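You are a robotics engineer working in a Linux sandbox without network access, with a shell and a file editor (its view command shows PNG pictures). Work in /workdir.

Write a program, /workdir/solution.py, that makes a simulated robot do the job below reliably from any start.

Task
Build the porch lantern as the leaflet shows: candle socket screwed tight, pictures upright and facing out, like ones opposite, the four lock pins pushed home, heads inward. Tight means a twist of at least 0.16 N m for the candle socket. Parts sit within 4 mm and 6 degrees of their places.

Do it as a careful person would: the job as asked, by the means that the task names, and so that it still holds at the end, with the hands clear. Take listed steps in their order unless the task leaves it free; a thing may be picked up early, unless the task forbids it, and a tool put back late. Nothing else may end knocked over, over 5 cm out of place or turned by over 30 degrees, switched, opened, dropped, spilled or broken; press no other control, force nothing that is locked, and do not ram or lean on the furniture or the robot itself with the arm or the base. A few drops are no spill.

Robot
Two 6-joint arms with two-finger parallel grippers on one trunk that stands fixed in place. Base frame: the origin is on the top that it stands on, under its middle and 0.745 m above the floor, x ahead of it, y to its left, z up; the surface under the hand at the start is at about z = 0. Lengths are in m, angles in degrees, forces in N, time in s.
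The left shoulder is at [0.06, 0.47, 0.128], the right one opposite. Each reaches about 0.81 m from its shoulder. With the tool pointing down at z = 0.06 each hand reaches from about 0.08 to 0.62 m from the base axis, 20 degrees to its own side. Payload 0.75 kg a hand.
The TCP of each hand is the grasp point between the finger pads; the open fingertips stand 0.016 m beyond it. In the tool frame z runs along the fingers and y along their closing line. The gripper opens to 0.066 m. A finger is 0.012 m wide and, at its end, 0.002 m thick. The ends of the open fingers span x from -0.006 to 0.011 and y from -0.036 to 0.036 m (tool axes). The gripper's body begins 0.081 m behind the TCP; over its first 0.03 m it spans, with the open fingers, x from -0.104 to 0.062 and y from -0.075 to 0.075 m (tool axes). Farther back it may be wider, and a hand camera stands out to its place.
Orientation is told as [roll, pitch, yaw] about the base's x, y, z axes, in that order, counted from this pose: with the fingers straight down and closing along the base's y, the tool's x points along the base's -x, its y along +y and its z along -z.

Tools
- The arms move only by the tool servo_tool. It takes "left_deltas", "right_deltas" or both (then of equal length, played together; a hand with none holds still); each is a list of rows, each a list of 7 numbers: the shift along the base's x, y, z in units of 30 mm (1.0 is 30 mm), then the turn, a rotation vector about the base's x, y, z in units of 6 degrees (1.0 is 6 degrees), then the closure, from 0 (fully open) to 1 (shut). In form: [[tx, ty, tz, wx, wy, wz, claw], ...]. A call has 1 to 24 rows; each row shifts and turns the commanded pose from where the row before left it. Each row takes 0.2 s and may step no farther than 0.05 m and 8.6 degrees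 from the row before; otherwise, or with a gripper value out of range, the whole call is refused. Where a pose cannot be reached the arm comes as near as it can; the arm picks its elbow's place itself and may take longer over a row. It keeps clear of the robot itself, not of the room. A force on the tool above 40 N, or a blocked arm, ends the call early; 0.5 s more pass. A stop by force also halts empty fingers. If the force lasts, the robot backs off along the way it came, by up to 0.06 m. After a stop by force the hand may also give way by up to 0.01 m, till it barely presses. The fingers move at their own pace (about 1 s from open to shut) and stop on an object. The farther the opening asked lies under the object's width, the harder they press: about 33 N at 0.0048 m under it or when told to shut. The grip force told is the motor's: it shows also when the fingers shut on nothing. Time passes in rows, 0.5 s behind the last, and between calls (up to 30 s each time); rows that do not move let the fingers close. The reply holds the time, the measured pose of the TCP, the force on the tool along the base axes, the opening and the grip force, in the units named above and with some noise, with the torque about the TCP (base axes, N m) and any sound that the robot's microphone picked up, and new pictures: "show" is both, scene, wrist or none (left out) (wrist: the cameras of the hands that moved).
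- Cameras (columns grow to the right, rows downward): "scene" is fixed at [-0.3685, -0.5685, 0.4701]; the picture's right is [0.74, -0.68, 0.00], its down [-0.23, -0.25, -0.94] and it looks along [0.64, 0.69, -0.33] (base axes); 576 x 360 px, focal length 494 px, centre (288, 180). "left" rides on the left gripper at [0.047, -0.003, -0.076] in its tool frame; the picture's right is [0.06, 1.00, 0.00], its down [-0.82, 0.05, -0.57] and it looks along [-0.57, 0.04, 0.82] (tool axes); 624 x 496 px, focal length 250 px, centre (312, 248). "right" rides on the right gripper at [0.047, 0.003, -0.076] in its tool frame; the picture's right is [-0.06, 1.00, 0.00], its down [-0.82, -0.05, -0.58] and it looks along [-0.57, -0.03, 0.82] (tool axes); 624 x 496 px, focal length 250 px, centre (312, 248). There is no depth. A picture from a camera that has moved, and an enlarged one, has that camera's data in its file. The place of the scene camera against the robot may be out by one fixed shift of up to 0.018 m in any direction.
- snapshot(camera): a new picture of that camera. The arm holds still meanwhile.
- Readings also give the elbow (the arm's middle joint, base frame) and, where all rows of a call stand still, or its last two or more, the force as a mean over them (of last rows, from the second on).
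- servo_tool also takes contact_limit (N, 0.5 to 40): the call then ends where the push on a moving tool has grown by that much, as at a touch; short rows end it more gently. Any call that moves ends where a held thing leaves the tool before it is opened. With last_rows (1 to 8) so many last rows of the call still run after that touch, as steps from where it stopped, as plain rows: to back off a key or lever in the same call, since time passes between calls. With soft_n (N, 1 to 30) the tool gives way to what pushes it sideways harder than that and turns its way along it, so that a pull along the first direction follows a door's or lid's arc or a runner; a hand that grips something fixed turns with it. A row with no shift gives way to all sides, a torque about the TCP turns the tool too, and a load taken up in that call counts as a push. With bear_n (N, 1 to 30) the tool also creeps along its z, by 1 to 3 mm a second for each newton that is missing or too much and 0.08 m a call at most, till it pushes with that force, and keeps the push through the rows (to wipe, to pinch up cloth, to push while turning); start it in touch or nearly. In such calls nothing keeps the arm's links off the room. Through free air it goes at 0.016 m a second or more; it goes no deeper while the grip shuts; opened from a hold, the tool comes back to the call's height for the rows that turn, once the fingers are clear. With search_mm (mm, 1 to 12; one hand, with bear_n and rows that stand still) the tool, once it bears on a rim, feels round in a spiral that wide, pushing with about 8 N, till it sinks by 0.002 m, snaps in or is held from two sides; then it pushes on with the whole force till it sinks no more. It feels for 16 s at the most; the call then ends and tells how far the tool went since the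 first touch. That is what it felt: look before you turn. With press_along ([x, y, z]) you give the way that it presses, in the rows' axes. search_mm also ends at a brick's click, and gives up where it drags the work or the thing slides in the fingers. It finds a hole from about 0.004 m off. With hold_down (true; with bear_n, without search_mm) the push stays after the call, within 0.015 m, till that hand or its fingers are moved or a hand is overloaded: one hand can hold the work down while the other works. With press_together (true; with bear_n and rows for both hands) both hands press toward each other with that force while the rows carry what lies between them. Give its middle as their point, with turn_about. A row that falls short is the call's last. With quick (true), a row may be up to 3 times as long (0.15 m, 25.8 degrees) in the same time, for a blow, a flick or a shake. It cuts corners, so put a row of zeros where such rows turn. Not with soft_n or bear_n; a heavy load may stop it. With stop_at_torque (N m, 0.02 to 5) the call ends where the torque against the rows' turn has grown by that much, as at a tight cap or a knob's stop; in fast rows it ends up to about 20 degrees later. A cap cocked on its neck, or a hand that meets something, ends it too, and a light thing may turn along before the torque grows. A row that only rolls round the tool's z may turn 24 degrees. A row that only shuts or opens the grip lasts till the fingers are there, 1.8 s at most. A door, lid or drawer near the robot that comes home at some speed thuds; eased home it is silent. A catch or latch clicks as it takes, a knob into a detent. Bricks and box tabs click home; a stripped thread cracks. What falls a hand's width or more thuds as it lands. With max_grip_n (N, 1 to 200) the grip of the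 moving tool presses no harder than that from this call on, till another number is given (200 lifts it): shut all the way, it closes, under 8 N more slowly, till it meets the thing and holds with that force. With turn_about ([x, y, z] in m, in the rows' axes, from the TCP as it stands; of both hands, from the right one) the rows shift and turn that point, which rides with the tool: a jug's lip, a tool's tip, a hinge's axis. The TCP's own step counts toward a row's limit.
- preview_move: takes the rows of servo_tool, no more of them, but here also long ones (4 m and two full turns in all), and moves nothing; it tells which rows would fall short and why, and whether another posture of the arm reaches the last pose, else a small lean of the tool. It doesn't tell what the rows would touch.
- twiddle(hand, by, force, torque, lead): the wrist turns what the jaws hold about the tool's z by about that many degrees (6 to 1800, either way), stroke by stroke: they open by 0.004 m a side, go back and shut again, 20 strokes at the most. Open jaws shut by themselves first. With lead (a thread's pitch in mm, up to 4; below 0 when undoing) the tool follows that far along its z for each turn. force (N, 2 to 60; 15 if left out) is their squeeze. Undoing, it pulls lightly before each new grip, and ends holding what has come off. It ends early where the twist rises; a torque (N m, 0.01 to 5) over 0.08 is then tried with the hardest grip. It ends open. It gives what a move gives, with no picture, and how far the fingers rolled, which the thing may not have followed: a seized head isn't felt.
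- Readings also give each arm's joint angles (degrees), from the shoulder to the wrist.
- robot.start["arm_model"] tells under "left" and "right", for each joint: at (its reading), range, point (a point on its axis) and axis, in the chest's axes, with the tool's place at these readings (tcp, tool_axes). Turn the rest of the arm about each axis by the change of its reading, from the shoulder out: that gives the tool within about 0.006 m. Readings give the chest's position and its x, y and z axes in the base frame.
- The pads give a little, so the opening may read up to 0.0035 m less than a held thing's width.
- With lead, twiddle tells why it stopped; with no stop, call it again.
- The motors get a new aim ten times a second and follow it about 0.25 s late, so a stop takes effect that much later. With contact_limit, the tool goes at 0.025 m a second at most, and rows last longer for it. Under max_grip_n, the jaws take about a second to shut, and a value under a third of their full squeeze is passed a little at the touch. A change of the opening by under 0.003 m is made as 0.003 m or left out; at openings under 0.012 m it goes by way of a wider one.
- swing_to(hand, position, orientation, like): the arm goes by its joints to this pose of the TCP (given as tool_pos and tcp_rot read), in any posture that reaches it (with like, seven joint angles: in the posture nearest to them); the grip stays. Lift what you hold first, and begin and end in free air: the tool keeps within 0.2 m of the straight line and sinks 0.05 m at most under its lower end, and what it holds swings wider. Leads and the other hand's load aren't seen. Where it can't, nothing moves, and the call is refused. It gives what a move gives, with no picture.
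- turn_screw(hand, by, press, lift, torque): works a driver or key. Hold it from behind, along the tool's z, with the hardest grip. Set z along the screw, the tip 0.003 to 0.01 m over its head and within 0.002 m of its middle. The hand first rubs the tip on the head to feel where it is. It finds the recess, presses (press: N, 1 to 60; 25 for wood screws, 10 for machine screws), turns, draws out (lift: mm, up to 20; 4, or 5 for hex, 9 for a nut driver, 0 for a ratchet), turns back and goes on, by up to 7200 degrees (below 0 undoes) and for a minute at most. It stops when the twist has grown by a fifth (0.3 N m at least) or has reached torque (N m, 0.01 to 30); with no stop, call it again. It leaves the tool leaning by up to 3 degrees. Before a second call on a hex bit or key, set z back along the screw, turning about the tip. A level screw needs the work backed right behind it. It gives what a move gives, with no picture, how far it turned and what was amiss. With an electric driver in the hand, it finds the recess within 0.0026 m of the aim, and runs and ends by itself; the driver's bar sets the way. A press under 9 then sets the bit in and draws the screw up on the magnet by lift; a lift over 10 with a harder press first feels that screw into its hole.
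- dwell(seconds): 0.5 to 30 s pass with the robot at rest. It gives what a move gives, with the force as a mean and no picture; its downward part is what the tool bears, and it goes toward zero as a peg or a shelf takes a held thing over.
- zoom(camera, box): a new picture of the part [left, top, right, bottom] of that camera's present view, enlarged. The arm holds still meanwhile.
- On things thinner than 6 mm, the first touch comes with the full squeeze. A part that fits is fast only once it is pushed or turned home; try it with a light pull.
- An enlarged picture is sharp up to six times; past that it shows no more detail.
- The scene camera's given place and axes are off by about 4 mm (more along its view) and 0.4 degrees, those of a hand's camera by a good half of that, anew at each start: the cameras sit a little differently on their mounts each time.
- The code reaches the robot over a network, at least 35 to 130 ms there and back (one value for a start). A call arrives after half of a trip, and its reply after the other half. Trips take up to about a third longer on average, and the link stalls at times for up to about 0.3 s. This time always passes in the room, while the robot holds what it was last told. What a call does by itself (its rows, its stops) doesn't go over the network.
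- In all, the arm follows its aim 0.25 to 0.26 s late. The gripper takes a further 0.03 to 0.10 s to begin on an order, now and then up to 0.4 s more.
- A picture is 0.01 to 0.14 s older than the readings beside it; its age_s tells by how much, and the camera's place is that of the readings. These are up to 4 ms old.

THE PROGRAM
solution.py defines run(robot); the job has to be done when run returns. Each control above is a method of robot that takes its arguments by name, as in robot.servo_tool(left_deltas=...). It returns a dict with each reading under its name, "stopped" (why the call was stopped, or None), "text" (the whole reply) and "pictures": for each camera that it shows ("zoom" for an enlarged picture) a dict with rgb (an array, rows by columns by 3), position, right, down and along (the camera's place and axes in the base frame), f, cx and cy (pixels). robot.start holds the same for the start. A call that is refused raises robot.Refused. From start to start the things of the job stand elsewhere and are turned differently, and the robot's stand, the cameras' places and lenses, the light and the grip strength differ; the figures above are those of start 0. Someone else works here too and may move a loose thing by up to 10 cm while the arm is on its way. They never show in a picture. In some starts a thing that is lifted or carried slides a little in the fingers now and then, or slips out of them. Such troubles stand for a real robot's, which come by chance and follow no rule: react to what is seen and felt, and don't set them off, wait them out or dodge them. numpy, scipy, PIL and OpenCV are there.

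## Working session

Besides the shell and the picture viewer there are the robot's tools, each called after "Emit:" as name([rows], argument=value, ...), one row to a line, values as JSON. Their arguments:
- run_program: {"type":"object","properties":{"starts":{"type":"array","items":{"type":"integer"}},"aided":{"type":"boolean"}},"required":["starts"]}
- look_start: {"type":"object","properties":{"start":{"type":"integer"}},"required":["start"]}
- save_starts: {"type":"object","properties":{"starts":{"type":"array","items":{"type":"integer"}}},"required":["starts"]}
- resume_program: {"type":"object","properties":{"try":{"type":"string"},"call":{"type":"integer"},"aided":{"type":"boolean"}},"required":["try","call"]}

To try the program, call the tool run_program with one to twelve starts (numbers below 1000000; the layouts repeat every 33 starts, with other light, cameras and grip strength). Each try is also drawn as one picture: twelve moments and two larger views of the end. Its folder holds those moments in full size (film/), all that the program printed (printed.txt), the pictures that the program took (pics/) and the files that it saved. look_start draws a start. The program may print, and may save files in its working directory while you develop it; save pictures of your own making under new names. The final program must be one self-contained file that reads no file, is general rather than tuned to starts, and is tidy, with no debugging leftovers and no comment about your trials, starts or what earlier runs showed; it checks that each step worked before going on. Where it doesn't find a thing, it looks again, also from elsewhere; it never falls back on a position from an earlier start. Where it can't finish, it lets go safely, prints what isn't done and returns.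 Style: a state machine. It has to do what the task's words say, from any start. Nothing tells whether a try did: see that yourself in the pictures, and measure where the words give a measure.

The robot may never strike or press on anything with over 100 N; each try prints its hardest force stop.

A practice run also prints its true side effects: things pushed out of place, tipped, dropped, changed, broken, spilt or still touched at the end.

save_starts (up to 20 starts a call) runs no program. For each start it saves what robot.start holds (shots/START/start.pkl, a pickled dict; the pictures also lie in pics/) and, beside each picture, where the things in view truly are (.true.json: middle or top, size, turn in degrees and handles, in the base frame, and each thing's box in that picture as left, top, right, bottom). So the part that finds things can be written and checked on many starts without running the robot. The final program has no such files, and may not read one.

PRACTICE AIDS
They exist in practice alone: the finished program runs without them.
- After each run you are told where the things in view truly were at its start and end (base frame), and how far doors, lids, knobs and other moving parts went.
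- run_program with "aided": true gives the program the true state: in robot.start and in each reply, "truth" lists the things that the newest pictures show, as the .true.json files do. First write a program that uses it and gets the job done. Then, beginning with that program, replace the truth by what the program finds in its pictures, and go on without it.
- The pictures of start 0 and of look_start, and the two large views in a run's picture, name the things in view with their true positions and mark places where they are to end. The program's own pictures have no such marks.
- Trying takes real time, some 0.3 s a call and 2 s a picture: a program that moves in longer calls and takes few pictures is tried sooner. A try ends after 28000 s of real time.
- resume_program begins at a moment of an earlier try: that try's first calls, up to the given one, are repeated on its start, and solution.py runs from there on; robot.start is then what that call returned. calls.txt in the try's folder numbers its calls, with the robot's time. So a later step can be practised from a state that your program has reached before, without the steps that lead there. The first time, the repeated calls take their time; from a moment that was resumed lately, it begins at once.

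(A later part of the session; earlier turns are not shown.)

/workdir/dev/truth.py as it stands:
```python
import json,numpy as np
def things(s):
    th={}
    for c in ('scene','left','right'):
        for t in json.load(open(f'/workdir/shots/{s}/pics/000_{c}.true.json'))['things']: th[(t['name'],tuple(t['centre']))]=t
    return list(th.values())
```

View /workdir/dev/a.png

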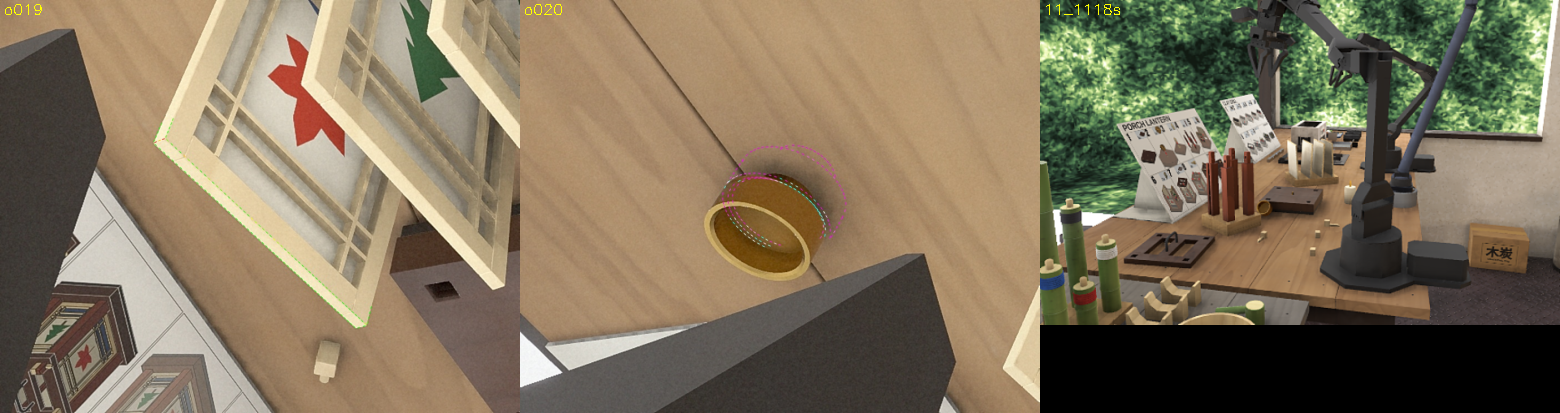

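```bash
cd /workdir; ls; ls dev; wc -l src/*.py; cat /tmp/sa.txt /tmp/sb.txt | tail -50; ps aux | grep sim.py | head
```

```text
dev
pics
runs
shots
solution.py
src
start0
a.png
b.png
b1.py
build.sh
c1.py
cal0.pkl
col.pkl
col.py
d_base.png
d_candle.png
d_frame.png
d_panel.png
d_pin.png
d_post.png
d_socket.png
dbg.py
dims.py
e1.py
e2.py
e3.py
e4.py
e5.py
e6.py
ed.py
ex2.py
exlib.py
extra.py
extra_dims.py
extra_drop.py
fake.py
fit0.py
forces.py
fr.py
geo.py
kin.py
l1.png
l14.png
l23.png
lag.py
lay0.png
lay1.png
layouts.py
lf.sh
lg.sh
lint.py
load.py
m1.png
m2.png
mon.sh
mont.py
o1.txt
o2.txt
plan.py
reach.py
rect.py
sim.py
t.py
top.py
truth.py
vis0.py
wide.py
   179 src/a_base.py
   236 src/b_shapes.py
   196 src/c_vision.py
   250 src/d_world.py
   255 src/e_arm.py
   172 src/f_find.py
   143 src/g_plan.py
   258 src/h_eyes.py
   478 src/i_grips.py
   652 src/z_job.py
  2819 total
8 OK ?pin3 socket:l0 <<regrip: the socket does not come tight>> socket:l0 candle:l16 post0:l16 post2:l0 post1:l0 post3:l0 panel0:r30> panel0:l-40 panel2:r-16> panel2:l45 panel1:r45> panel1:l-24 panel3:r30> panel3:l56 frame:l0 pin0:l-16s12 pin0:l24P pin1:l8s12 pin1:l8P pin2:l0s12 pin2:l0P pin3:l8s12 pin3:l0P | 1573 calls 180s 120MB
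10 OK socket:r0T socket:l0 HIT-2@insert HIT-2@screw HIT-5@regrip HIT-2@grasp HIT-2@screw HIT-5@regrip HIT-2@grasp HIT-2@screw HIT-5@regrip HIT-2@grasp HIT-2@screw HIT-5@regrip HIT-2@grasp HIT-2@screw HIT-5@regrip HIT-2@grasp HIT-2@screw HIT-5@regrip HIT-2@grasp HIT-2@screw HIT-5@regrip HIT-2@grasp HIT-2@screw HIT-5@regrip HIT-2@grasp HIT-2@screw HIT-5@regrip HIT-2@grasp HIT-2@screw HIT-5@regrip HIT-2@grasp HIT-2@screw HIT-5@regrip HIT-2@grasp HIT-2@screw HIT-5@regrip HIT-2@grasp HIT-2@screw HIT-5@regrip HIT-2@grasp HIT-2@screw HIT-5@regrip HIT-2@grasp HIT-2@screw HIT-5@regrip HIT-2@grasp HIT-2@screw HIT-5@regrip HIT-2@grasp HIT-2@screw HIT-5@regrip HIT-2@grasp HIT-2@screw HIT-5@regrip HIT-2@grasp HIT-2@screw HIT-5@regrip HIT-2@grasp HIT-2@screw HIT-5@regrip HIT-2@grasp HIT-2@screw HIT-5@regrip HIT-2@grasp HIT-2@screw HIT-5@regrip HIT-2@grasp HIT-2@screw HIT-5@regrip HIT-2@grasp HIT-2@screw HIT-5@regrip HIT-2@grasp HIT-2@screw HIT-5@regrip HIT-2@grasp HIT-2@screw HIT-5@regrip HIT-2@grasp HIT-2@screw HIT-5@regrip HIT-2@grasp HIT-2@screw HIT-5@regrip HIT-2@grasp HIT-2@screw HIT-5@regrip HIT-2@grasp HIT-2@screw HIT-5@regrip HIT-2@grasp HIT-2@screw HIT-5@regrip HIT-2@grasp HIT-2@screw HIT-5@regrip <<regrip: the socket does not come tight>> socket:l0 candle:l0 post1:l16 post0:l0 post2:l0 post3:l0 panel0:r30> panel0:l-40 panel2:r-16> panel2:l45 panel1:r30> panel1:l-40 panel3:r30> panel3:l56 frame:l0 pin3:l16s12 pin3:l24P pin1:l8s12 pin1:l0P pin0:l8s12 pin0:l0P pin2:l-8s17 pin2:l0P | 1634 calls 233s 120MB
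11 OK ?pin3 socket:l0 candle:l0 post2:l24 post1:l16 post0:l0 post3:l0 panel0:l48s48 panel2:r30> panel2:l56 panel3:r-24> panel3:l45 panel1:r24> panel1:l60 panel1:r56 frame:l8 pin2:l24s12 pin2:l40P pin1:l16s17 pin1:l16P pin0:l0s12 pin0:l0P pin3:l0s12 pin3:l0P | 1047 calls 163s 121MB
17 OK socket:r0 candle:r16 post0:l16 post2:l8 post1:l0 post3:l0 panel0:r40s24 panel2:r56s48 panel1:l40s32 panel3:r48s40 frame:l0 pin0:l16s12 pin0:l32P pin1:l16s17 pin1:r8P pin3:l0s12 pin3:l0P pin2:l0s17 pin2:l0P | 988 calls 179s 124MB
23 OK pin3:l16T socket:l0 candle:r40 post0:l8 post2:l0 post1:l0 post3:l0 panel2:r30> panel2:l56 panel0:l24> panel0:r75 panel0:l16 panel1:l40s32 panel3:r0> panel3:l60 frame:l0 pin1:l16s12 pin1:l16P pin2:l8s12 pin2:l0P pin0:l24s17 pin0:l0P pin3:l0s17 pin3:l0P | 1105 calls 220s 127MB
24 OK pin2:l24T socket:l24T socket:l0 candle:l0 post1:l32 post0:l8 post2:l0 post3:l0 panel2:r30> panel2:l56 panel0:l60s56 panel1:r45> panel1:l32 HIT-2@press HIT-4@release panel3:r32> panel3:l60 frame:l8 pin0:l32s12 pin0:l32P pin3:l16s17 pin3:l16P pin2:l8s12 pin2:l8P pin1:l0s12 pin1:l0P | 1094 calls 202s 130MB
30 OK socket:l0 candle:r8 post1:l40 post0:l24 post2:l8 post3:l0 panel0:r24s8 panel2:r32s24 panel1:r16 panel3:r-24> panel3:l45 HIT-2@press frame:l24 BLIND0.14/0.26@align pin3:l32s12 pin3:r0P pin1:r-8s12 pin1:r0P pin2:l16s17 pin2:l16P pin0:l-32s17 pin0:l0P | 1053 calls 146s 130MB
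2 OK pin1:l0T base:l8T socket:l0 candle:r16 BLIND0.12/0.31@align post2:l40 post0:l24 post3:l24 post1:l0 panel0:r40s32 panel2:r56s48 panel1:r30> panel1:l-40 panel3:r64s56 frame:l-24 pin1:l40s12 pin1:r40P pin3:r16s12 pin3:r8P pin0:l-32s12 pin0:l24P pin2:l-16s12 pin2:l0P | 1085 calls 166s 130MB
16 OK ?pin3 base:l8T socket:l0 candle:r16 post1:l32 post0:l16 post2:l0 post3:l8 panel0:r30> panel0:l-40 panel2:r0> panel2:l60 panel1:r40s40 panel3:r0> panel3:l60 frame:l16 pin3:r16s12 pin3:l-24P pin0:l16s12 pin0:l32P pin1:l-16s12 pin1:r8P pin2:l48T pin2:l0s12 pin2:l0P | 1125 calls 196s 130MB
26 OK socket:r0T socket:l0 candle:l0 post2:l24 post0:l0 post1:l0 post3:l0 panel0:l40s40 panel2:r75> panel2:l24 panel1:l48s40 panel3:r72s56 frame:l0 pin1:l-24s12 pin1:l32P pin3:l16s12 pin3:l8P pin0:l16s12 pin0:l0P pin2:l32s17 pin2:l0P | 1073 calls 159s 121MB
27 OK ?pin3 socket:l0 candle:l0 post0:l0 post2:l0 post1:l0 post3:l0 panel0:l40s32 panel2:r75> panel2:l8 panel1:l40s40 panel3:r90> panel3:l32 frame:l0 pin3:l8s17 pin3:l0P pin0:l24s17 pin0:l0P pin2:l-32s17 pin2:l0P pin1:l-40s17 pin1:l0P | 1046 calls 160s 121MB
28 OK ?pin3 socket:r24T socket:l0 candle:l16 post2:l24 post0:l0 post1:l0 post3:l0 panel2:r48s40 panel0:l56s56 panel1:l56s56 panel3:r30> panel3:l56 frame:l0 pin0:l32s17 pin0:l24P pin3:r16s17 pin3:l8P pin1:l-32s12 pin1:l0P pin2:l-24s17 pin2:l0P | 1077 calls 167s 122MB
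32 OK socket:l0 candle:l32 post2:l24 post1:l24 post0:l0 post3:l0 panel0:l40s32 panel2:r24> panel2:l90 panel2:r45 panel2:l40 panel1:r56s56 panel3:r30> panel3:l72 frame:l16 pin0:l24s17 pin0:l24P pin3:l24s12 pin3:l24 pin2:l8s12 pin2:l0P pin1:l16s17 pin1:l0P | 1073 calls 157s 124MB
18 OK base:l0T socket:l0 candle:l0 post2:l16 post0:l8 post1:l0 post3:l0 panel2:r56s48 panel0:r45> panel0:l32 panel1:l40s40 panel3:r0> panel3:l60 frame:l0 pin2:l16s17 pin2:l16P pin3:l32s17 pin3:l32P pin1:l-32s17 pin1:l0P pin0:l-24s12 pin0:l0P | 1069 calls 178s 127MB
29 OK candle:l0T base:l8T socket:r0T socket:l0 candle:l0 post1:l32 post2:l24 post0:l0 post3:l0 panel2:r30> panel2:l48 panel0:r0> panel0:l60 panel1:r40s32 panel3:r8> panel3:l75 panel3:r48 frame:l16 pin0:l0T pin0:r16s12 pin0:l-24P pin2:l0T pin2:l16s12 pin2:r32P pin3:l16s12 pin3:l16P pin1:l-40s17 pin1:l0P | 1256 calls 225s 130MB
9 OK pin3:l8T socket:l0 candle:l0 post0:l16 post2:l0 post1:l0 post3:l0 panel0:r75> panel0:l16 panel2:r60> panel2:l64 panel1:l40s32 panel3:r90> panel3:l32 frame:l0 pin3:l16s12 pin3:l24P pin1:l16s12 pin1:l8P pin2:l-8s17 pin2:l0P pin0:l24s17 pin0:l0P | 1109 calls 173s 130MB
12 OK candle:l0T base:l8T socket:r0T socket:l0 candle:l0 post0:l16 post1:l8 post2:l0 post3:l0 panel0:r60> panel0:l24 panel2:r64s56 panel3:r45> panel3:l32 panel1:r0> panel1:l60 frame:l0 pin2:l16s12 pin2:l24P pin1:l16s17 pin1:l16P pin0:l0s12 pin0:l0P pin3:l16s12 pin3:l0P | 1146 calls 176s 130MB
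13 OK socket:r0 candle:r0 BLIND0.12/0.35@align post1:l16 post0:l16 post2:l0 post3:l0 panel0:r32s24 panel2:r45> panel2:l40 panel1:r-32 panel3:r-56s40 frame:l0 pin3:l16s12 pin3:r16P pin0:l16s17 pin0:r0P pin2:l-8s17 pin2:l0P pin1:l32s17 pin1:l0P | 1030 calls 161s 130MB
agent     6276  0.0  0.0   4320  2680 ?        S    22:26   0:00 grep sim.py
```

```bash
cd /workdir; cat src/f_find.py
```

```text
# ---------------------------------------------------------------- finding things by colour

RESTING = spread([15, 15, 0.4], [0.2, 0.2, 10])
LEANING = spread([15, 15, 0.5], [2.5, 0.3, 10])
TUMBLED = spread([15, 15, 6], [6, 6, 10])
QUARTERS = [pose(rotation=rot_z(quarter * np.pi / 2)) for quarter in range(4)]
TABLE_HUE = np.array([0.25, 0.32])
# Ranges of log brightness, log red/green and log green/blue, counted from the table's colour.
COLOURS = {
    'dark': ((-0.95, -0.1), (-0.14, 0.08), (-0.34, -0.11)),
    'red': ((-1.8, 0.2), (0.12, 0.9), (-0.25, 0.3)),
    'brass': ((-1.6, 0.6), (-0.15, 0.4), (0.17, 1.5)),
    'wood': ((0.22, 1.2), (-0.3, -0.06), (-0.15, 0.06)),
    'wax': ((0.25, 1.2), (-0.3, -0.11), (-0.25, -0.08)),
    'paper': ((0.05, 1.3), (-0.42, -0.13), (-0.48, -0.16)),
    'maple': ((-1.8, 0.3), (0.5, 2.5), (-0.6, 0.3)),
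    'pine': ((-2.0, 0.0), (-1.6, -0.42), (-0.4, 0.6)),
}


def log_colours(rgb):
    logs = np.log(cv2.GaussianBlur(rgb.astype(np.float32), (0, 0), 0.7) + 8)
    return np.dstack([logs.mean(2), logs[..., 0] - logs[..., 1], logs[..., 1] - logs[..., 2]])


def in_work_area(points):
    return ((points[..., :2] > WORK_AREA[0]) & (points[..., :2] < WORK_AREA[1])).all(-1)


class Pattern:
    """Points of a resting shape that show its colour from above, and points that do not.

    `rests` are the shape's poses among these points; they look alike but for small features.
    """

    def __init__(self, name, shape, colour, marks, blanks, step, least, prior=RESTING, rests=(np.eye(4),),
                 yaws=None):
        self.name, self.shape, self.colour, self.least = name, shape, colour, least
        self.marks, self.blanks, self.step = np.vstack(marks) * MM, np.vstack(blanks) * MM, step * MM
        self.prior, self.rests = prior, rests
        symmetry = 1 if prior is TUMBLED else shape.symmetry
        reach = norm((self.marks - self.marks[0])[:, :2], axis=1).max()
        count = int(2 * np.pi / symmetry * reach / self.step) + 1 if symmetry else 1
        self.yaws = np.arange(count) * 2 * np.pi / max(symmetry, 1) / count if yaws is None else yaws


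def lying(middle, radius, turns=(np.eye(4),)):
    """Poses of an upright shape on its side, either end first, with its middle over the origin."""
    return [pose(UP * radius * MM, rot_y(sense * np.pi / 2)) @ pose(-UP * middle * MM, rot_z((sense < 0) * np.pi)) @ one
            for sense in (1, -1) for one in turns]


def lattice(xs, ys, zs):
    return np.array(list(itertools.product(xs, ys, zs)), float)


def border(half, z, count=4):
    return along(np.array(outline(rectangle(half, half, z))), np.full(4, count))[0]


def post_set_shape():
    """The holder with its posts, as far as they look the same in any turn."""
    solids, edges = [box(56, 56, 0, 31)], wires(box(56, 56, 0, 31))
    for x, y, z in POST_PLACES:
        shaft, head = box(11, 11, z, z + POST_BODY, x, y), box(6, 6, z + POST_BODY, z + POST_TOP, x, y)
        solids += [shaft, head]
        edges += wires(shaft) + uprights(head)
    return Shape(solids, edges, symmetry=4)


def rail_shape():
    """The top rail of a panel, which shows from above however the panels hide each other."""
    rail = box(PANEL_HALF_WIDTH, 2.5, PANEL_HEIGHT - 9, PANEL_HEIGHT)
    return Shape([rail], outline(rail[4:]) + uprights(rail), symmetry=2)


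RAIL_TOP = RACK_FLOOR + PANEL_HEIGHT
PATTERNS = [
    Pattern('base', BASE, 'dark', [lattice((12, -12, 34, -34), (20, -20, 36, -36), [BASE_TOP]), border(70, BASE_TOP)],
            [border(92, BASE_TOP)], 7, 0.72),
    Pattern('leaflet', LEAFLET, 'paper', [on_leaflet((0, -100, 100, -200, 200), (10, 50, 130, 200, 290))],
            [lattice([-14], np.arange(-200, 201, 50), [0]), on_leaflet((-228, 228), (0, 15, 30))],
            10, 0.5, yaws=np.arange(-24, 25, 3) * DEG),
    Pattern('post holder', post_set_shape(), 'red',
            [place + lattice([0], [0], (165, 135, 100, 60, 15)) for place in POST_PLACES],
            [lattice((-60, 0, 60), (-32, 32), (100, 165)), lattice((-32, 32), (-60, 0, 60), (100, 165)),
             POST_PLACES + (0, 0, 190)], 5, 0.5),
    Pattern('panel', rail_shape(), 'wood', [lattice((0, -12, 12, -24, 24, -36, 36, -49, 49), [0], [RAIL_TOP])],
            [lattice((-30, 0, 30), (-9, 9), [RAIL_TOP]), lattice((-59, -58, 58, 59), (-1, 1), [RAIL_TOP])],
            2, 0.65, LEANING, [pose(UP * RACK_FLOOR * MM)]),
    Pattern('frame', FRAME, 'dark', [lattice((35, -35), [0], [12]), border(68, 12), border(53, 12, 3)],
            [border(88, 12), lattice((-25, 0, 25), (-29, 29), [12])], 6, 0.6, rests=QUARTERS[:2]),
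    Pattern('socket', SOCKET, 'brass', [[(0, 0, 28)], circle(16, 29, 12)], [circle(30, 26, 12)], 3, 0.55),
    Pattern('candle', CANDLE, 'wax', [circle(9, 50, 6), circle(14, 50, 10)], [circle(25, 50, 12)], 3, 0.5),
    Pattern('pin', PIN, 'wood', [[(-7, 0, 16)], lattice((-10, -4), (-3, 3), [16]), lattice((8, 12, 16, 20, 23), [0], [6])],
            [lattice((12, 20), (-8, 8), [6]), [(33, 0, 6), (-21, 0, 16), (-7, 12, 16), (-7, -12, 16)]], 1.6, 0.55),
    Pattern('socket', SOCKET, 'brass', [lattice((0, -5, 5), (0, -14, 14), [21]), lattice([-16], (-6, 6), [21])],
            [lattice((-18, 0), (-28, 28), [21]), lattice((-32, 22), (-12, 12), [21])], 3, 0.5, TUMBLED, lying(21.5, 21)),
    Pattern('candle', CANDLE, 'wax', [lattice((0, -10, 10, -21, 21), (0, -11, 11), [17])],
            [lattice((-18, 0, 18), (-25, 25), [17]), lattice((-42, 42), (-12, 12), [17])], 3, 0.5, TUMBLED, lying(26.5, 17)),
    Pattern('post', POST, 'red', [lattice((0, -20, 20, -42, 42, -64, 64), (-6, 6), [11]), lattice((-80, 80), [0], [11])],
            [lattice((-50, 0, 50), (-25, 25), [11]), lattice((-82, 82), (-13, 13), [11])], 4, 0.5, TUMBLED,
            lying(POST_BODY / 2, 11, QUARTERS)),
]


class Colours:
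    """A picture's colours, counted from the table's, and which pixels show no known thing.

    Things are sought on the table, or else on the flat top of a support.
    """

    def __init__(self, world, picture, support=None):
        self.picture, self.where, self.support = picture, picture.camera.pose(), support
        self.level = apply(support.pose(), support.shape.solids[0] * MM)[:, 2].max() if support else 0.0
        self.values = log_colours(picture.rgb)
        grid = np.stack(np.meshgrid(*(np.arange(3, size + 3, 6) for size in picture.size)), -1)
        ground = self.on_plane(grid.reshape(-1, 2), self.level + 2 * MM)
        clear = ~world.screen(picture.camera, self.where)(apply(inverse(self.where), ground))
        self.clear = clear.reshape(grid.shape[:2])
        cells = np.minimum(grid.reshape(-1, 2), picture.size - 1)[clear & in_work_area(ground)]
        table = self.values[cells[:, 1], cells[:, 0]]
        table = table[(np.abs(table[:, 1:] - TABLE_HUE) < 0.09).all(1)]
        if len(table) > 700 and not support:
            picture.camera.table_colours.append(np.median(table, axis=0))
        self.values -= np.median(picture.camera.table_colours or [(4.75, *TABLE_HUE)], axis=0)

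    def on_plane(self, pixels, height):
        """Where the pixels' rays meet a level plane, or else a point far along them."""
        rays = np.c_[(pixels - self.picture.centre) / self.picture.focal, np.ones(len(pixels))]
        rays = rays @ self.where[:3, :3].T
        length = (self.where[2, 3] - height) / np.maximum(-rays[:, 2:], 1e-6)
        return self.where[:3, 3] + rays * np.clip(length, 0.01, 2)

    def mask(self, colour):
        low, high = np.array(COLOURS[colour]).T
        return ((self.values > low) & (self.values < high)).all(2)

    def sample(self, mask, points):
        """The mask at points of the base frame, and which of them can be told."""
        pixels = self.picture.project(apply(inverse(self.where), points))
        x, y = np.moveaxis(np.clip(pixels.round(), 0, self.picture.size - 1).astype(int), -1, 0)
        return mask[y, x], self.picture.contains(pixels, 0) & self.clear[y // 6, x // 6]

    def candidates(self, pattern, count=4):
        """The poses at which a pattern matches best."""
        mask = self.mask(pattern.colour)
        y, x = np.nonzero(mask)
        keys = self.on_plane(np.c_[x, y][self.clear[y // 6, x // 6]], pattern.marks[0, 2] + self.level)
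        keys = keys[in_work_area(keys)]
        if self.support:
            keys = keys[self.support.shape.distance(apply(inverse(self.support.pose()), keys) * (1, 1, 0)) < 8 * MM]
        keys = keys[np.unique(np.round(keys[:, :2] / pattern.step) @ (1, 4096), return_index=True)[1]]
        keys = keys[RANDOM.permutation(len(keys))[:2500]]
        scores, poses = [], []
        for yaw in pattern.yaws:
            origins = keys - rot_z(yaw) @ pattern.marks[0]
            score = np.zeros(len(keys))
            for points, sign, share in ((pattern.marks, 1, 0.75), (pattern.blanks, -1, 0.5)):
                hits, told = self.sample(mask, origins[:, None] + points @ rot_z(yaw).T)
                score += sign * (hits & told).sum(1) / np.maximum(told.sum(1), 1)
                score -= told.mean(1) < share
            scores.append(score)
            poses.append(np.c_[origins[:, :2], np.full(len(keys), yaw)])
        scores, poses, found = np.concatenate(scores), np.concatenate(poses), []
        while len(found) < count and len(scores) and scores.max() > pattern.least:
            x, y, yaw = poses[(scores + 1e-3 * RANDOM.random(len(scores))).argmax()]
            found.append(pose((x, y, self.level), rot_z(yaw)))
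            scores[norm(poses[:, :2] - (x, y), axis=1) < min(pattern.shape.radius, 0.025) + 3 * pattern.step] = -1
        return found
```

```bash
cd /workdir; cat src/h_eyes.py; cat src/d_world.py
```

```text
# ---------------------------------------------------------------- looking

SIGHT = np.array([-0.12, 0.0, 0.993])
ASTRAY = spread([20, 20, 0.2], [0.1, 0.1, 5])
SHOVED = spread([5, 5, 0.1], [0.1, 0.1, 3])
IN_RACK = spread([0.7, 0.3, 0.2], [2.5, 0.15, 0.3])
IN_HOLDER = spread(0.5, [0.8, 0.8, 2.5])
SUPPORTS = (BASE, POST_HOLDER, PANEL_HOLDER, FRAME)
MOTIF = lattice(np.arange(-21, 22, 3), [1.8], np.arange(50, 98, 3)) * MM
OVER_MOTIF = MOTIF - (0, 5 * MM, 0)


class Eyes:
    """Aims the cameras, takes pictures and works them into the estimate."""

    def __init__(self, world, link):
        self.world, self.link = world, link
        start = link.robot.start['pictures']
        self.scene = Camera(world, 'scene', None, camera_pose(start['scene']), spread(12, 0.45),
                            start['scene'])
        self.cells = lattice(*(np.arange(low + 0.02, high, 0.035) for low, high in WORK_AREA.T), [0.02])
        self.times_seen = np.zeros(len(self.cells))
        self.picture = None

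    def shoot(self, camera, points=None, margin=0.012):
        """A picture, enlarged to the given points; None if they are out of view."""
        if points is None:
            data = self.link.call('snapshot', camera=camera.name)['pictures'][camera.name]
        else:
            seen = apply(inverse(camera.pose()), points)
            pixels = camera.lens.project(seen)
            if not camera.lens.contains(pixels, -20).any():
                return None
            scale = camera.lens.focal / max(np.median(seen[:, 2]), 0.03)
            low, high = (np.clip(ends, 0, camera.lens.size) for ends in
                         (pixels.min(0) - margin * scale, pixels.max(0) + margin * scale))
            share = np.clip(max(*(high - low) / camera.lens.size, scale / 5000), 1 / 6, 1)
            size = camera.lens.size * share
            corner = np.clip((low + high - size) / 2, 0, camera.lens.size - size)
            box = [float(value) for value in (*corner, *corner + size)]
            data = self.link.call('zoom', camera=camera.name, box=box)['pictures']['zoom']
        for arm in self.world.arms:
            if arm.camera is camera:
                arm.stand_at(camera_pose(data) @ inverse(arm.mount))
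        return Picture(data, camera)

    def measure(self, picture, watched=()):
        """Fits the known bodies in a picture, the large and steady ones first."""
        bodies = [body for body in self.world.bodies if body.known and body.shape is not LEAFLET]
        bodies.sort(key=lambda body: (body.shape is not BASE, body not in watched, -body.shape.radius))
        return self.world.measure(picture, bodies, watched)

    def look(self, camera, watched, points=None, margin=0.012):
        """Measures what shows in a picture of some bodies; gives those that are where they seem."""
        points = np.vstack([body.corners() for body in watched]) if points is None else points
        self.picture = self.shoot(camera, points, margin)
        fits = self.measure(self.picture, watched) if self.picture else {}
        return [body for body, fit in fits.items() if fit.good]

    def orient(self, body):
        """Lets the last picture vote among the look-alike poses of a body; True if another one now leads."""
        for index, twin in enumerate(body.twins):
            body.restate(twin)
            fit = self.world.fit(self.picture, body, 1.0)
            body.restate(inverse(twin))
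            body.votes[index] += (fit.matches - 0.5).sum() if fit else 0
        best = body.twins[body.votes.argmax()]
        if np.allclose(best, np.eye(4)):
            return False
        body.restate(best)
        body.loosen(body.slack)
        body.twins = [inverse(best) @ twin for twin in body.twins]
        return True

    def identify(self, panel):
        """Tells from the last picture which tree a panel shows, and on which side."""
        camera, colours = self.picture.camera, Colours(self.world, self.picture)
        for where in (panel.pose(), panel.pose() @ pose(rotation=rot_z(np.pi))):
            points = apply(where, MOTIF)[self.in_view(camera, camera.pose(), apply(where, OVER_MOTIF), lens=self.picture)]
            counts = {kind: colours.sample(colours.mask(kind), points)[0].sum() for kind in ('maple', 'pine')}
            kind = max(counts, key=counts.get)
            if counts[kind] > max(12, 0.12 * len(points), 4 * min(counts.values())):
                panel.put(panel.parent, where, IN_RACK / 4, IN_RACK)
                panel.kind, panel.shape = kind, PANEL
                return

    def in_view(self, camera, where, points, skip=(), lens=None):
        seen, lens = apply(inverse(where), points), lens or camera.lens
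        visible = lens.contains(lens.project(seen), 8)
        visible[visible] = ~self.world.screen(camera, where, skip)(seen[visible])
        return visible

    def viewpoints(self, arm, target, distances, count=60, spin=0.5):
        """Joint angles at which the arm's camera has a target in its clear upper half."""
        offset = target - arm.shoulder.local[:3, 3]
        found = []
        for _ in range(count * 25):
            rotation = tool_rotation(np.arctan2(offset[1], offset[0]) + RANDOM.uniform(-1.7, 1.7),
                                     RANDOM.uniform(-0.2, 1.4), RANDOM.uniform(-spin, spin))
            place = target - rotation @ (SIGHT * RANDOM.uniform(*distances) + arm.mount[:3, 3])
            joints = arm.joints_for(pose(place, rotation))
            if arm.room(joints) > 4 * DEG and np.abs(joints[3]) < 2 and place[0] > 0.1:
                found.append(joints)
            if len(found) == count:
                break
        return found

    def take_best(self, arm, views, worth, extra=()):
        """Moves the arm to the worthiest of the views that it can get to."""
        self.clear_view(arm)
        room = Room(arm, extra=extra)
        views = [joints for joints in views if room.clearance(joints) > TRAVEL_MARGIN + 4 * MM]
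        values = [worth(joints, arm.pose_at(joints) @ arm.camera.local)
                  - 0.15 * norm((joints - arm.joints) * JOINT_LEVERS) for joints in views]
        for index in np.argsort(values)[::-1][:4]:
            try:
                room.route(views[index])
            except StepFailed:
                continue
            travel(arm, views[index])
            self.clear_view(arm)
            return

    @staticmethod
    def clear_view(arm):
        """Opens empty fingers, which else hide much of their camera's picture."""
        if not arm.held and arm.closure > 0.1 and Room(arm).clearance(arm.joints, WIDEST) > 6 * MM:
            arm.set_opening(WIDEST)

    def aim(self, arm, points, skip=(), distances=(0.16, 0.42), unlike=(), extra=(), steep=0.6, front=(0, 0, 0)):
        """Moves an arm to where its camera sees the points well, from a new side or from their front if need be."""
        target = points.mean(0)

        def worth(_, where):
            line = where[:3, 3] - target
            direction = line / norm(line)
            likeness = max([abs(direction @ other) for other in unlike], default=0)
            return 2 * self.in_view(arm.camera, where, points, skip).mean() - 1.2 * norm(line) \
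                - likeness ** 2 - 0.6 * abs(direction[2] - steep) + 3 * min(direction @ front, 0.45)
        self.take_best(arm, self.viewpoints(arm, target, distances), worth, extra)

    def line_of_sight(self, camera, points):
        line = camera.pose()[:3, 3] - points.mean(0)
        return line / norm(line)

    def scan(self, arm, wanted, focus=None):
        """Looks at the part of the table seen least, and finds what it can of the wanted bodies."""
        need = 0.35 ** self.times_seen * (1 if focus is None else
                                          np.exp(-norm(self.cells - focus, axis=1) / 0.12))
        near = need * (norm(self.cells - arm.shoulder.local[:3, 3], axis=1) < 0.68)
        targets = self.cells[RANDOM.choice(len(near), 12, p=near ** 2 / (near ** 2).sum())]

        def covered(where):
            offsets = where[:3, 3] - self.cells
            return self.in_view(arm.camera, where, self.cells) \
                & (norm(offsets, axis=1) < 0.62) & (norm(offsets[:, :2], axis=1) < 1.2 * offsets[:, 2])
        views = [view for target in targets for view in self.viewpoints(arm, target, (0.34, 0.5), 5, 1.5)]
        self.take_best(arm, views, lambda _, where: 4 * need[covered(where)].sum() / need.sum())
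        self.spot(arm.camera, wanted)
        self.times_seen += covered(arm.camera.pose())

    def spot(self, camera, wanted):
        """Finds wanted bodies in a camera's present view; a lost one may lie on its side, or on something."""
        picture = self.shoot(camera)
        self.measure(picture)
        supports = [body for body in self.world.bodies if body.known and body.shape in SUPPORTS]
        for support, pattern in itertools.product([None, *supports], PATTERNS):
            missing = [body for body in wanted if body.name == pattern.name and not body.known
                       and (body.last_place is not None or not support and pattern.prior is not TUMBLED)]
            guesses = Colours(self.world, picture, support).candidates(pattern, len(missing) + 1) if missing else []
            for guess in guesses:
                close = picture
                if missing and (pattern.shape.radius < 0.06 or pattern.prior is TUMBLED):
                    close = self.shoot(camera, apply(guess @ pattern.rests[0], pattern.shape.corners), 0.025)
                    guess = close and next(iter(Colours(self.world, close, support).candidates(pattern, 1)), None)
                if missing and guess is not None and self.confirm(close, missing[0], pattern, guess):
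                    missing.pop(0)

    def confirm(self, picture, body, pattern, guess):
        """Takes a guess as the body's pose, in the way of resting that its edges bear out best, if they do."""
        def lay(rest):
            body.put(None, guess, pattern.prior, SHOVED)
            body.restate(rest)
        scale = picture.focal / norm((picture.camera.pose() - guess @ pose(pattern.marks[0]))[:3, 3])
        shape, body.shape, fits = body.shape, pattern.shape, []
        for rest in pattern.rests:
            lay(rest)
            fits.append(self.world.fit(picture, body, 2 + 1.2 * pattern.step * scale))
        supports = [fit.support if fit and fit.good else 0 for fit in fits]
        best = int(np.argmax(supports))
        lay(pattern.rests[best])
        body.shape, body.known = shape, supports[best] > (0.75 if pattern.prior is LEANING else 0.58)
        if body.known:
            body.doubt_among([inverse(pattern.rests[best]) @ rest for rest in pattern.rests])
            self.world.absorb(picture.camera, body, fits[best])
        return body.known

    def relocate(self, arm, body):
        """Finds a large thing that may have been shifted with all that stands in it."""
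        members, lines = [body, *body.load()], []
        surroundings = body.middle() + box(130, 130, 0, 60) * MM
        for _ in range(3):
            self.aim(arm, surroundings, members, (0.4, 0.55), lines, steep=0.8)
            lines.append(self.line_of_sight(arm.camera, surroundings))
            picture = self.shoot(arm.camera, np.vstack([surroundings, *(one.corners() for one in members)]), 0.05)
            if picture and self.search(picture, body):
                return True
        return False

    def search(self, picture, body):
        """Tries a grid of places and turns round a body's pose, and takes the one that its edges bear out."""
        start, covariance, best = body.pose(), body.world.covariance.copy(), (0.0, None)
        shifts = [shift for shift in lattice(*[np.arange(-0.1, 0.11, 0.05)] * 2, [0]) if norm(shift) < 0.115]
        for yaw in (0, 12, -12, 24, -24, 38, -38):
            for shift in shifts:
                body.put(None, pose(shift) @ start @ pose(rotation=rot_z(yaw * DEG)), ASTRAY, SHOVED)
                fit = self.world.fit(picture, body, load=body.load())
                if fit and fit.good and fit.count > 80 and fit.support > best[0]:
                    best = (fit.support, fit, body.pose())
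            if best[0] > 0.62:
                body.put(None, best[2], ASTRAY, SHOVED)
                self.world.absorb(picture.camera, body, best[1])
                return True
        body.local, body.world.covariance = start, covariance
        return False

    def calibrate(self, arm, base, count):
        """Pictures of the base from postures that differ as much as they can."""
        top = apply(base.pose(), rectangle(80, 80, BASE_TOP) * MM)
        postures, album = [arm.joints], []
        for _ in range(count + 3):
            def worth(joints, where):
                novelty = min(norm((joints - other) * (2, 2, 2, 1, 1, 0.6)) for other in postures)
                return novelty + 2 * self.in_view(arm.camera, where, top, [base]).mean()
            self.take_best(arm, self.viewpoints(arm, top.mean(0), (0.3, 0.55), spin=1.6), worth)
            picture = self.shoot(arm.camera, apply(base.pose(), BASE.corners), 0.05)
            postures.append(arm.joints)
            fit = self.world.fit(picture, base)
            if fit and fit.good and fit.count > 60:
                self.world.absorb(arm.camera, base, fit)
                album.append((arm, arm.joints, fit))
            if len(album) == count:
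                return album
        raise StepFailed(f'the {arm.name} camera does not show the base')

    def recalibrate(self, base, album):
        """Works through the calibration fits anew, now about the nearly right values."""
        present = [arm.joints for arm in self.world.arms]
        for arm in self.world.arms:
            arm.doubt_calibration()
        base.forget(RESTING)
        for arm, joints, fit in album:
            arm.set_joints(joints)
            self.world.absorb(arm.camera, base, fit)
        for arm, joints in zip(self.world.arms, present):
            arm.set_joints(joints)


# ---------------------------------------------------------------- the estimate of the world

WORK_AREA = np.array([[-0.06, -0.42], [0.68, 0.74]])
TRUSTED, DOUBTED = 0.75, 0.4


class Node:
    """A frame whose pose on its parent is part of the estimate."""

    def __init__(self, world, parent, local, covariance):
        self.world, self.parent, self.local = world, parent, local
        self.block = world.enrol(self)
        self.forget(covariance)

    def pose(self):
        return self.local if self.parent is None else self.parent.pose() @ self.local

    def own_motion(self):
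        return adjoint(self.pose())

    def jacobian(self):
        """The frame's motion in the base frame for a change of each estimated number."""
        result = np.zeros((6, len(self.world.covariance))) if self.parent is None \
            else self.parent.jacobian()
        result[:, self.block] += self.own_motion()
        return result

    def correct(self, step):
        self.local = self.local @ small_pose(step)

    def forget(self, covariance):
        """Drops what is known about the pose and starts anew from a covariance."""
        self.world.covariance[self.block] = self.world.covariance[:, self.block] = 0
        self.loosen(covariance)

    def loosen(self, covariance):
        self.world.covariance[self.block, self.block] += covariance

    def fade(self, keep, covariance):
        """Lets a passing error decay towards zero and a new one take its place."""
        self.local = blend(np.eye(4), self.local, keep)
        self.world.covariance[self.block] *= keep
        self.world.covariance[:, self.block] *= keep
        self.loosen((1 - keep ** 2) * covariance)


class Linkage(Node):
    """An arm's joints; the estimated numbers are the offsets of their readings."""

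    def __init__(self, world, shoulder, covariance):
        super().__init__(world, shoulder, None, covariance)
        self.readings, self.offsets = np.zeros(6), np.zeros(6)

    def pose(self):
        return self.parent.pose() @ forward(self.readings + self.offsets)

    def own_motion(self):
        return adjoint(self.parent.pose()) @ joint_twists(self.readings + self.offsets)

    def correct(self, step):
        self.offsets = self.offsets + step


class Camera(Node):
    """A camera on a hand or in the room."""

    def __init__(self, world, name, parent, local, covariance, data):
        super().__init__(world, parent, local, covariance)
        self.name, self.lens, self.table_colours = name, Lens(data), []


class Body(Node):
    """A thing on the table, in a holder, in a hand or in the lantern.

    Its agreement is the share of its edges, and of those of its load, that showed in the last pictures.
    """

    def __init__(self, world, name, shape):
        super().__init__(world, None, np.eye(4), np.zeros((6, 6)))
        self.name, self.shape = name, shape
        self.known, self.seat, self.sunk, self.fast = False, None, 0.0, False
        self.kind, self.slack, self.last_place = None, None, None
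        self.doubt_among([])
        self.agreement, self.origin, self.failures = TRUSTED, None, collections.Counter()

    def put(self, parent, where, covariance, slack=None):
        """Sets the body at a pose in the base frame, from now on riding on a parent.

        The slack is the covariance of the shifts that it may make there unnoticed.
        """
        self.parent, self.known, self.slack = parent, True, covariance if slack is None else slack
        self.local = where if parent is None else inverse(parent.pose()) @ where
        self.agreement = TRUSTED
        self.failures.clear()
        self.forget(covariance)

    def doubt_among(self, twins):
        """Begins a vote among poses, seen from the present one, in which the body looks nearly alike."""
        self.twins, self.votes = twins if len(twins) > 1 else [], np.zeros(len(twins))

    def restate(self, change):
        """Moves the body to a pose seen from its present one; its doubts stay as they are in the room."""
        axes, covariance = adjoint(inverse(change)), self.world.covariance
        self.local, self.slack = self.local @ change, axes @ self.slack @ axes.T
        covariance[self.block] = axes @ covariance[self.block]
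        covariance[:, self.block] = covariance[:, self.block] @ axes.T

    def root(self):
        """The body on the table, or in a hand, that carries this one."""
        return self.parent.root() if isinstance(self.parent, Body) else self

    def load(self):
        return [body for body in self.world.bodies if body.known and body is not self and body.root() is self]

    def miss(self):
        """Notes that the body did not show, so that it and its carrier are sought."""
        self.agreement = self.root().agreement = 0.0

    def unseat(self):
        if self.seat:
            self.seat.body = None
        self.seat, self.fast, self.sunk = None, False, 0.0

    def lose(self):
        """Notes that the body is no longer where it was."""
        self.unseat()
        self.parent, self.local, self.known, self.last_place = None, self.pose(), False, self.middle()

    def middle(self):
        return apply(self.pose(), self.shape.centre)

    def corners(self):
        return apply(self.pose(), self.shape.corners)


class World:
    """Kalman filter over the calibration of arms and cameras and the poses of all bodies."""

    def __init__(self):
        self.nodes, self.bodies, self.arms = [], [], []
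        self.covariance = np.zeros((0, 0))
        self.floor, self.area = 0.0, WORK_AREA.copy()

    def enrol(self, node):
        self.nodes.append(node)
        self.covariance = np.pad(self.covariance, (0, 6))
        return slice(len(self.covariance) - 6, len(self.covariance))

    def add(self, name, shape):
        self.bodies.append(Body(self, name, shape))
        return self.bodies[-1]

    def sensitivity(self, observer, body):
        """How a body moves against another frame, in its own axes, with each estimated number."""
        return adjoint(inverse(body.pose())) @ (body.jacobian() - observer.jacobian())

    def doubt(self, observer, body):
        rows = self.sensitivity(observer, body)
        return rows @ self.covariance @ rows.T

    def solids(self, skip=()):
        """Pose, shape and owner of everything that takes up room."""
        found = [(body.pose(), body.shape, body) for body in self.bodies if body.known]
        found += [(where, shape, arm) for arm in self.arms for where, shape in arm.solids()]
        found.append((np.eye(4), TRUNK, self))
        return [solid for solid in found if solid[2] not in skip]

    def screen(self, camera, where, skip=()):
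        """A test of which points, given in a camera's frame, are hidden from it at a pose."""
        own = [arm for arm in self.arms if arm.camera is camera]
        view = inverse(where)
        solids = [(view @ frame, shape, 0.5 * MM if isinstance(owner, Body) else 3 * MM)
                  for frame, shape, owner in self.solids([*skip, *own])]
        solids += [(inverse(camera.local) @ frame, FINGER, 2.5 * MM)
                   for arm in own for frame in finger_poses(arm.opening)]
        centres = np.array([apply(frame, shape.centre) for frame, shape, _ in solids])
        radii = np.array([shape.radius + margin for _, shape, margin in solids])

        def hidden(points):
            result = np.zeros(len(points), bool)
            share = np.clip(centres @ points.T / (points ** 2).sum(1), 0, 1)
            near = norm(centres[:, None] - share[..., None] * points, axis=2) < radii[:, None]
            for index in np.flatnonzero(near.any(1)):
                frame, shape, margin = solids[index]
                back, some = inverse(frame), near[index] & ~result
                result[some] = shape.blocks(apply(back, points[some]), back[:3, 3], margin)
            return result
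        return hidden

    def fit(self, picture, body, pinned=None, slack=0, load=()):
        """Fits a body, with a load, near its expected place; `pinned` says to how many pixels that is right."""
        camera, where = picture.camera.pose(), body.pose()
        screen = self.screen(picture.camera, camera, [body, *load])
        shape = Group([(inverse(where) @ member.pose(), member.shape) for member in (body, *load)])
        return fit_shape(picture, shape, inverse(camera) @ where, self.doubt(picture.camera, body) + slack,
                         lambda points, relative: screen(apply(relative, points)), pinned)

    def track(self, picture, body, load=()):
        """Fits a body that may have shifted, by a little or by its whole slack; tells also whether it has."""
        fit, shifted = self.fit(picture, body, load=load), 0
        for share, gain, least in ((1 / 16, 0.06, 0), (1, 0.13, MM)):
            if fit and (fit.support < 0.75 or fit.surprise > 4):
                wide = self.fit(picture, body, slack=share * body.slack, load=load)
                if wide and wide.good and wide.count > max(18, 0.75 * fit.count) \
                        and wide.merit > max(fit.merit + gain, 0.55) and fit.apart(wide) > least:
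                    fit, shifted = wide, share
        body.loosen(shifted * body.slack)
        if fit and body.parent is None:
            body.agreement += (fit.support - body.agreement) * fit.count / (fit.count + 80)
        return fit, shifted > 0

    def absorb(self, camera, body, fit):
        """Corrects the whole estimate with one fit."""
        damping = np.linalg.inv(np.eye(6) + fit.information @ spread(0.12, 0.08))
        information, gradient = damping @ fit.information, damping @ fit.gradient
        total = np.zeros(len(self.covariance))
        for _ in range(4):
            rows = self.sensitivity(camera, body)
            miss = difference(inverse(camera.pose()) @ body.pose(), fit.relative)
            shared = self.covariance @ rows.T
            gain = shared @ np.linalg.inv(np.eye(6) + information @ rows @ shared)
            step = gain @ (information @ (miss + rows @ total) + gradient) - total
            total += step
            for node in self.nodes:
                node.correct(step[node.block])
            if np.abs(step).max() < 2e-3:
                break
        self.covariance -= gain @ information @ shared.T
        self.covariance = (self.covariance + self.covariance.T) / 2

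    def measure(self, picture, bodies, watched):
        """Fits bodies in a picture, one after another; gives the fit of each that shows.

        What stands on the table is tracked with its load; of the rest, only the watched bodies are tracked.
        """
        carriers, fits = [body for body in bodies if body.parent is None and body.load()], {}
        for body in carriers:
            fit, shifted = self.track(picture, body, body.load())
            if shifted:
                self.absorb(picture.camera, body, fit)
        for body in bodies:
            tracked = body not in carriers and (body.parent is None or body in watched)
            fit = self.track(picture, body)[0] if tracked else self.fit(picture, body)
            if fit:
                fits[body] = fit
                if fit.good:
                    self.absorb(picture.camera, body, fit)
        return fits
```

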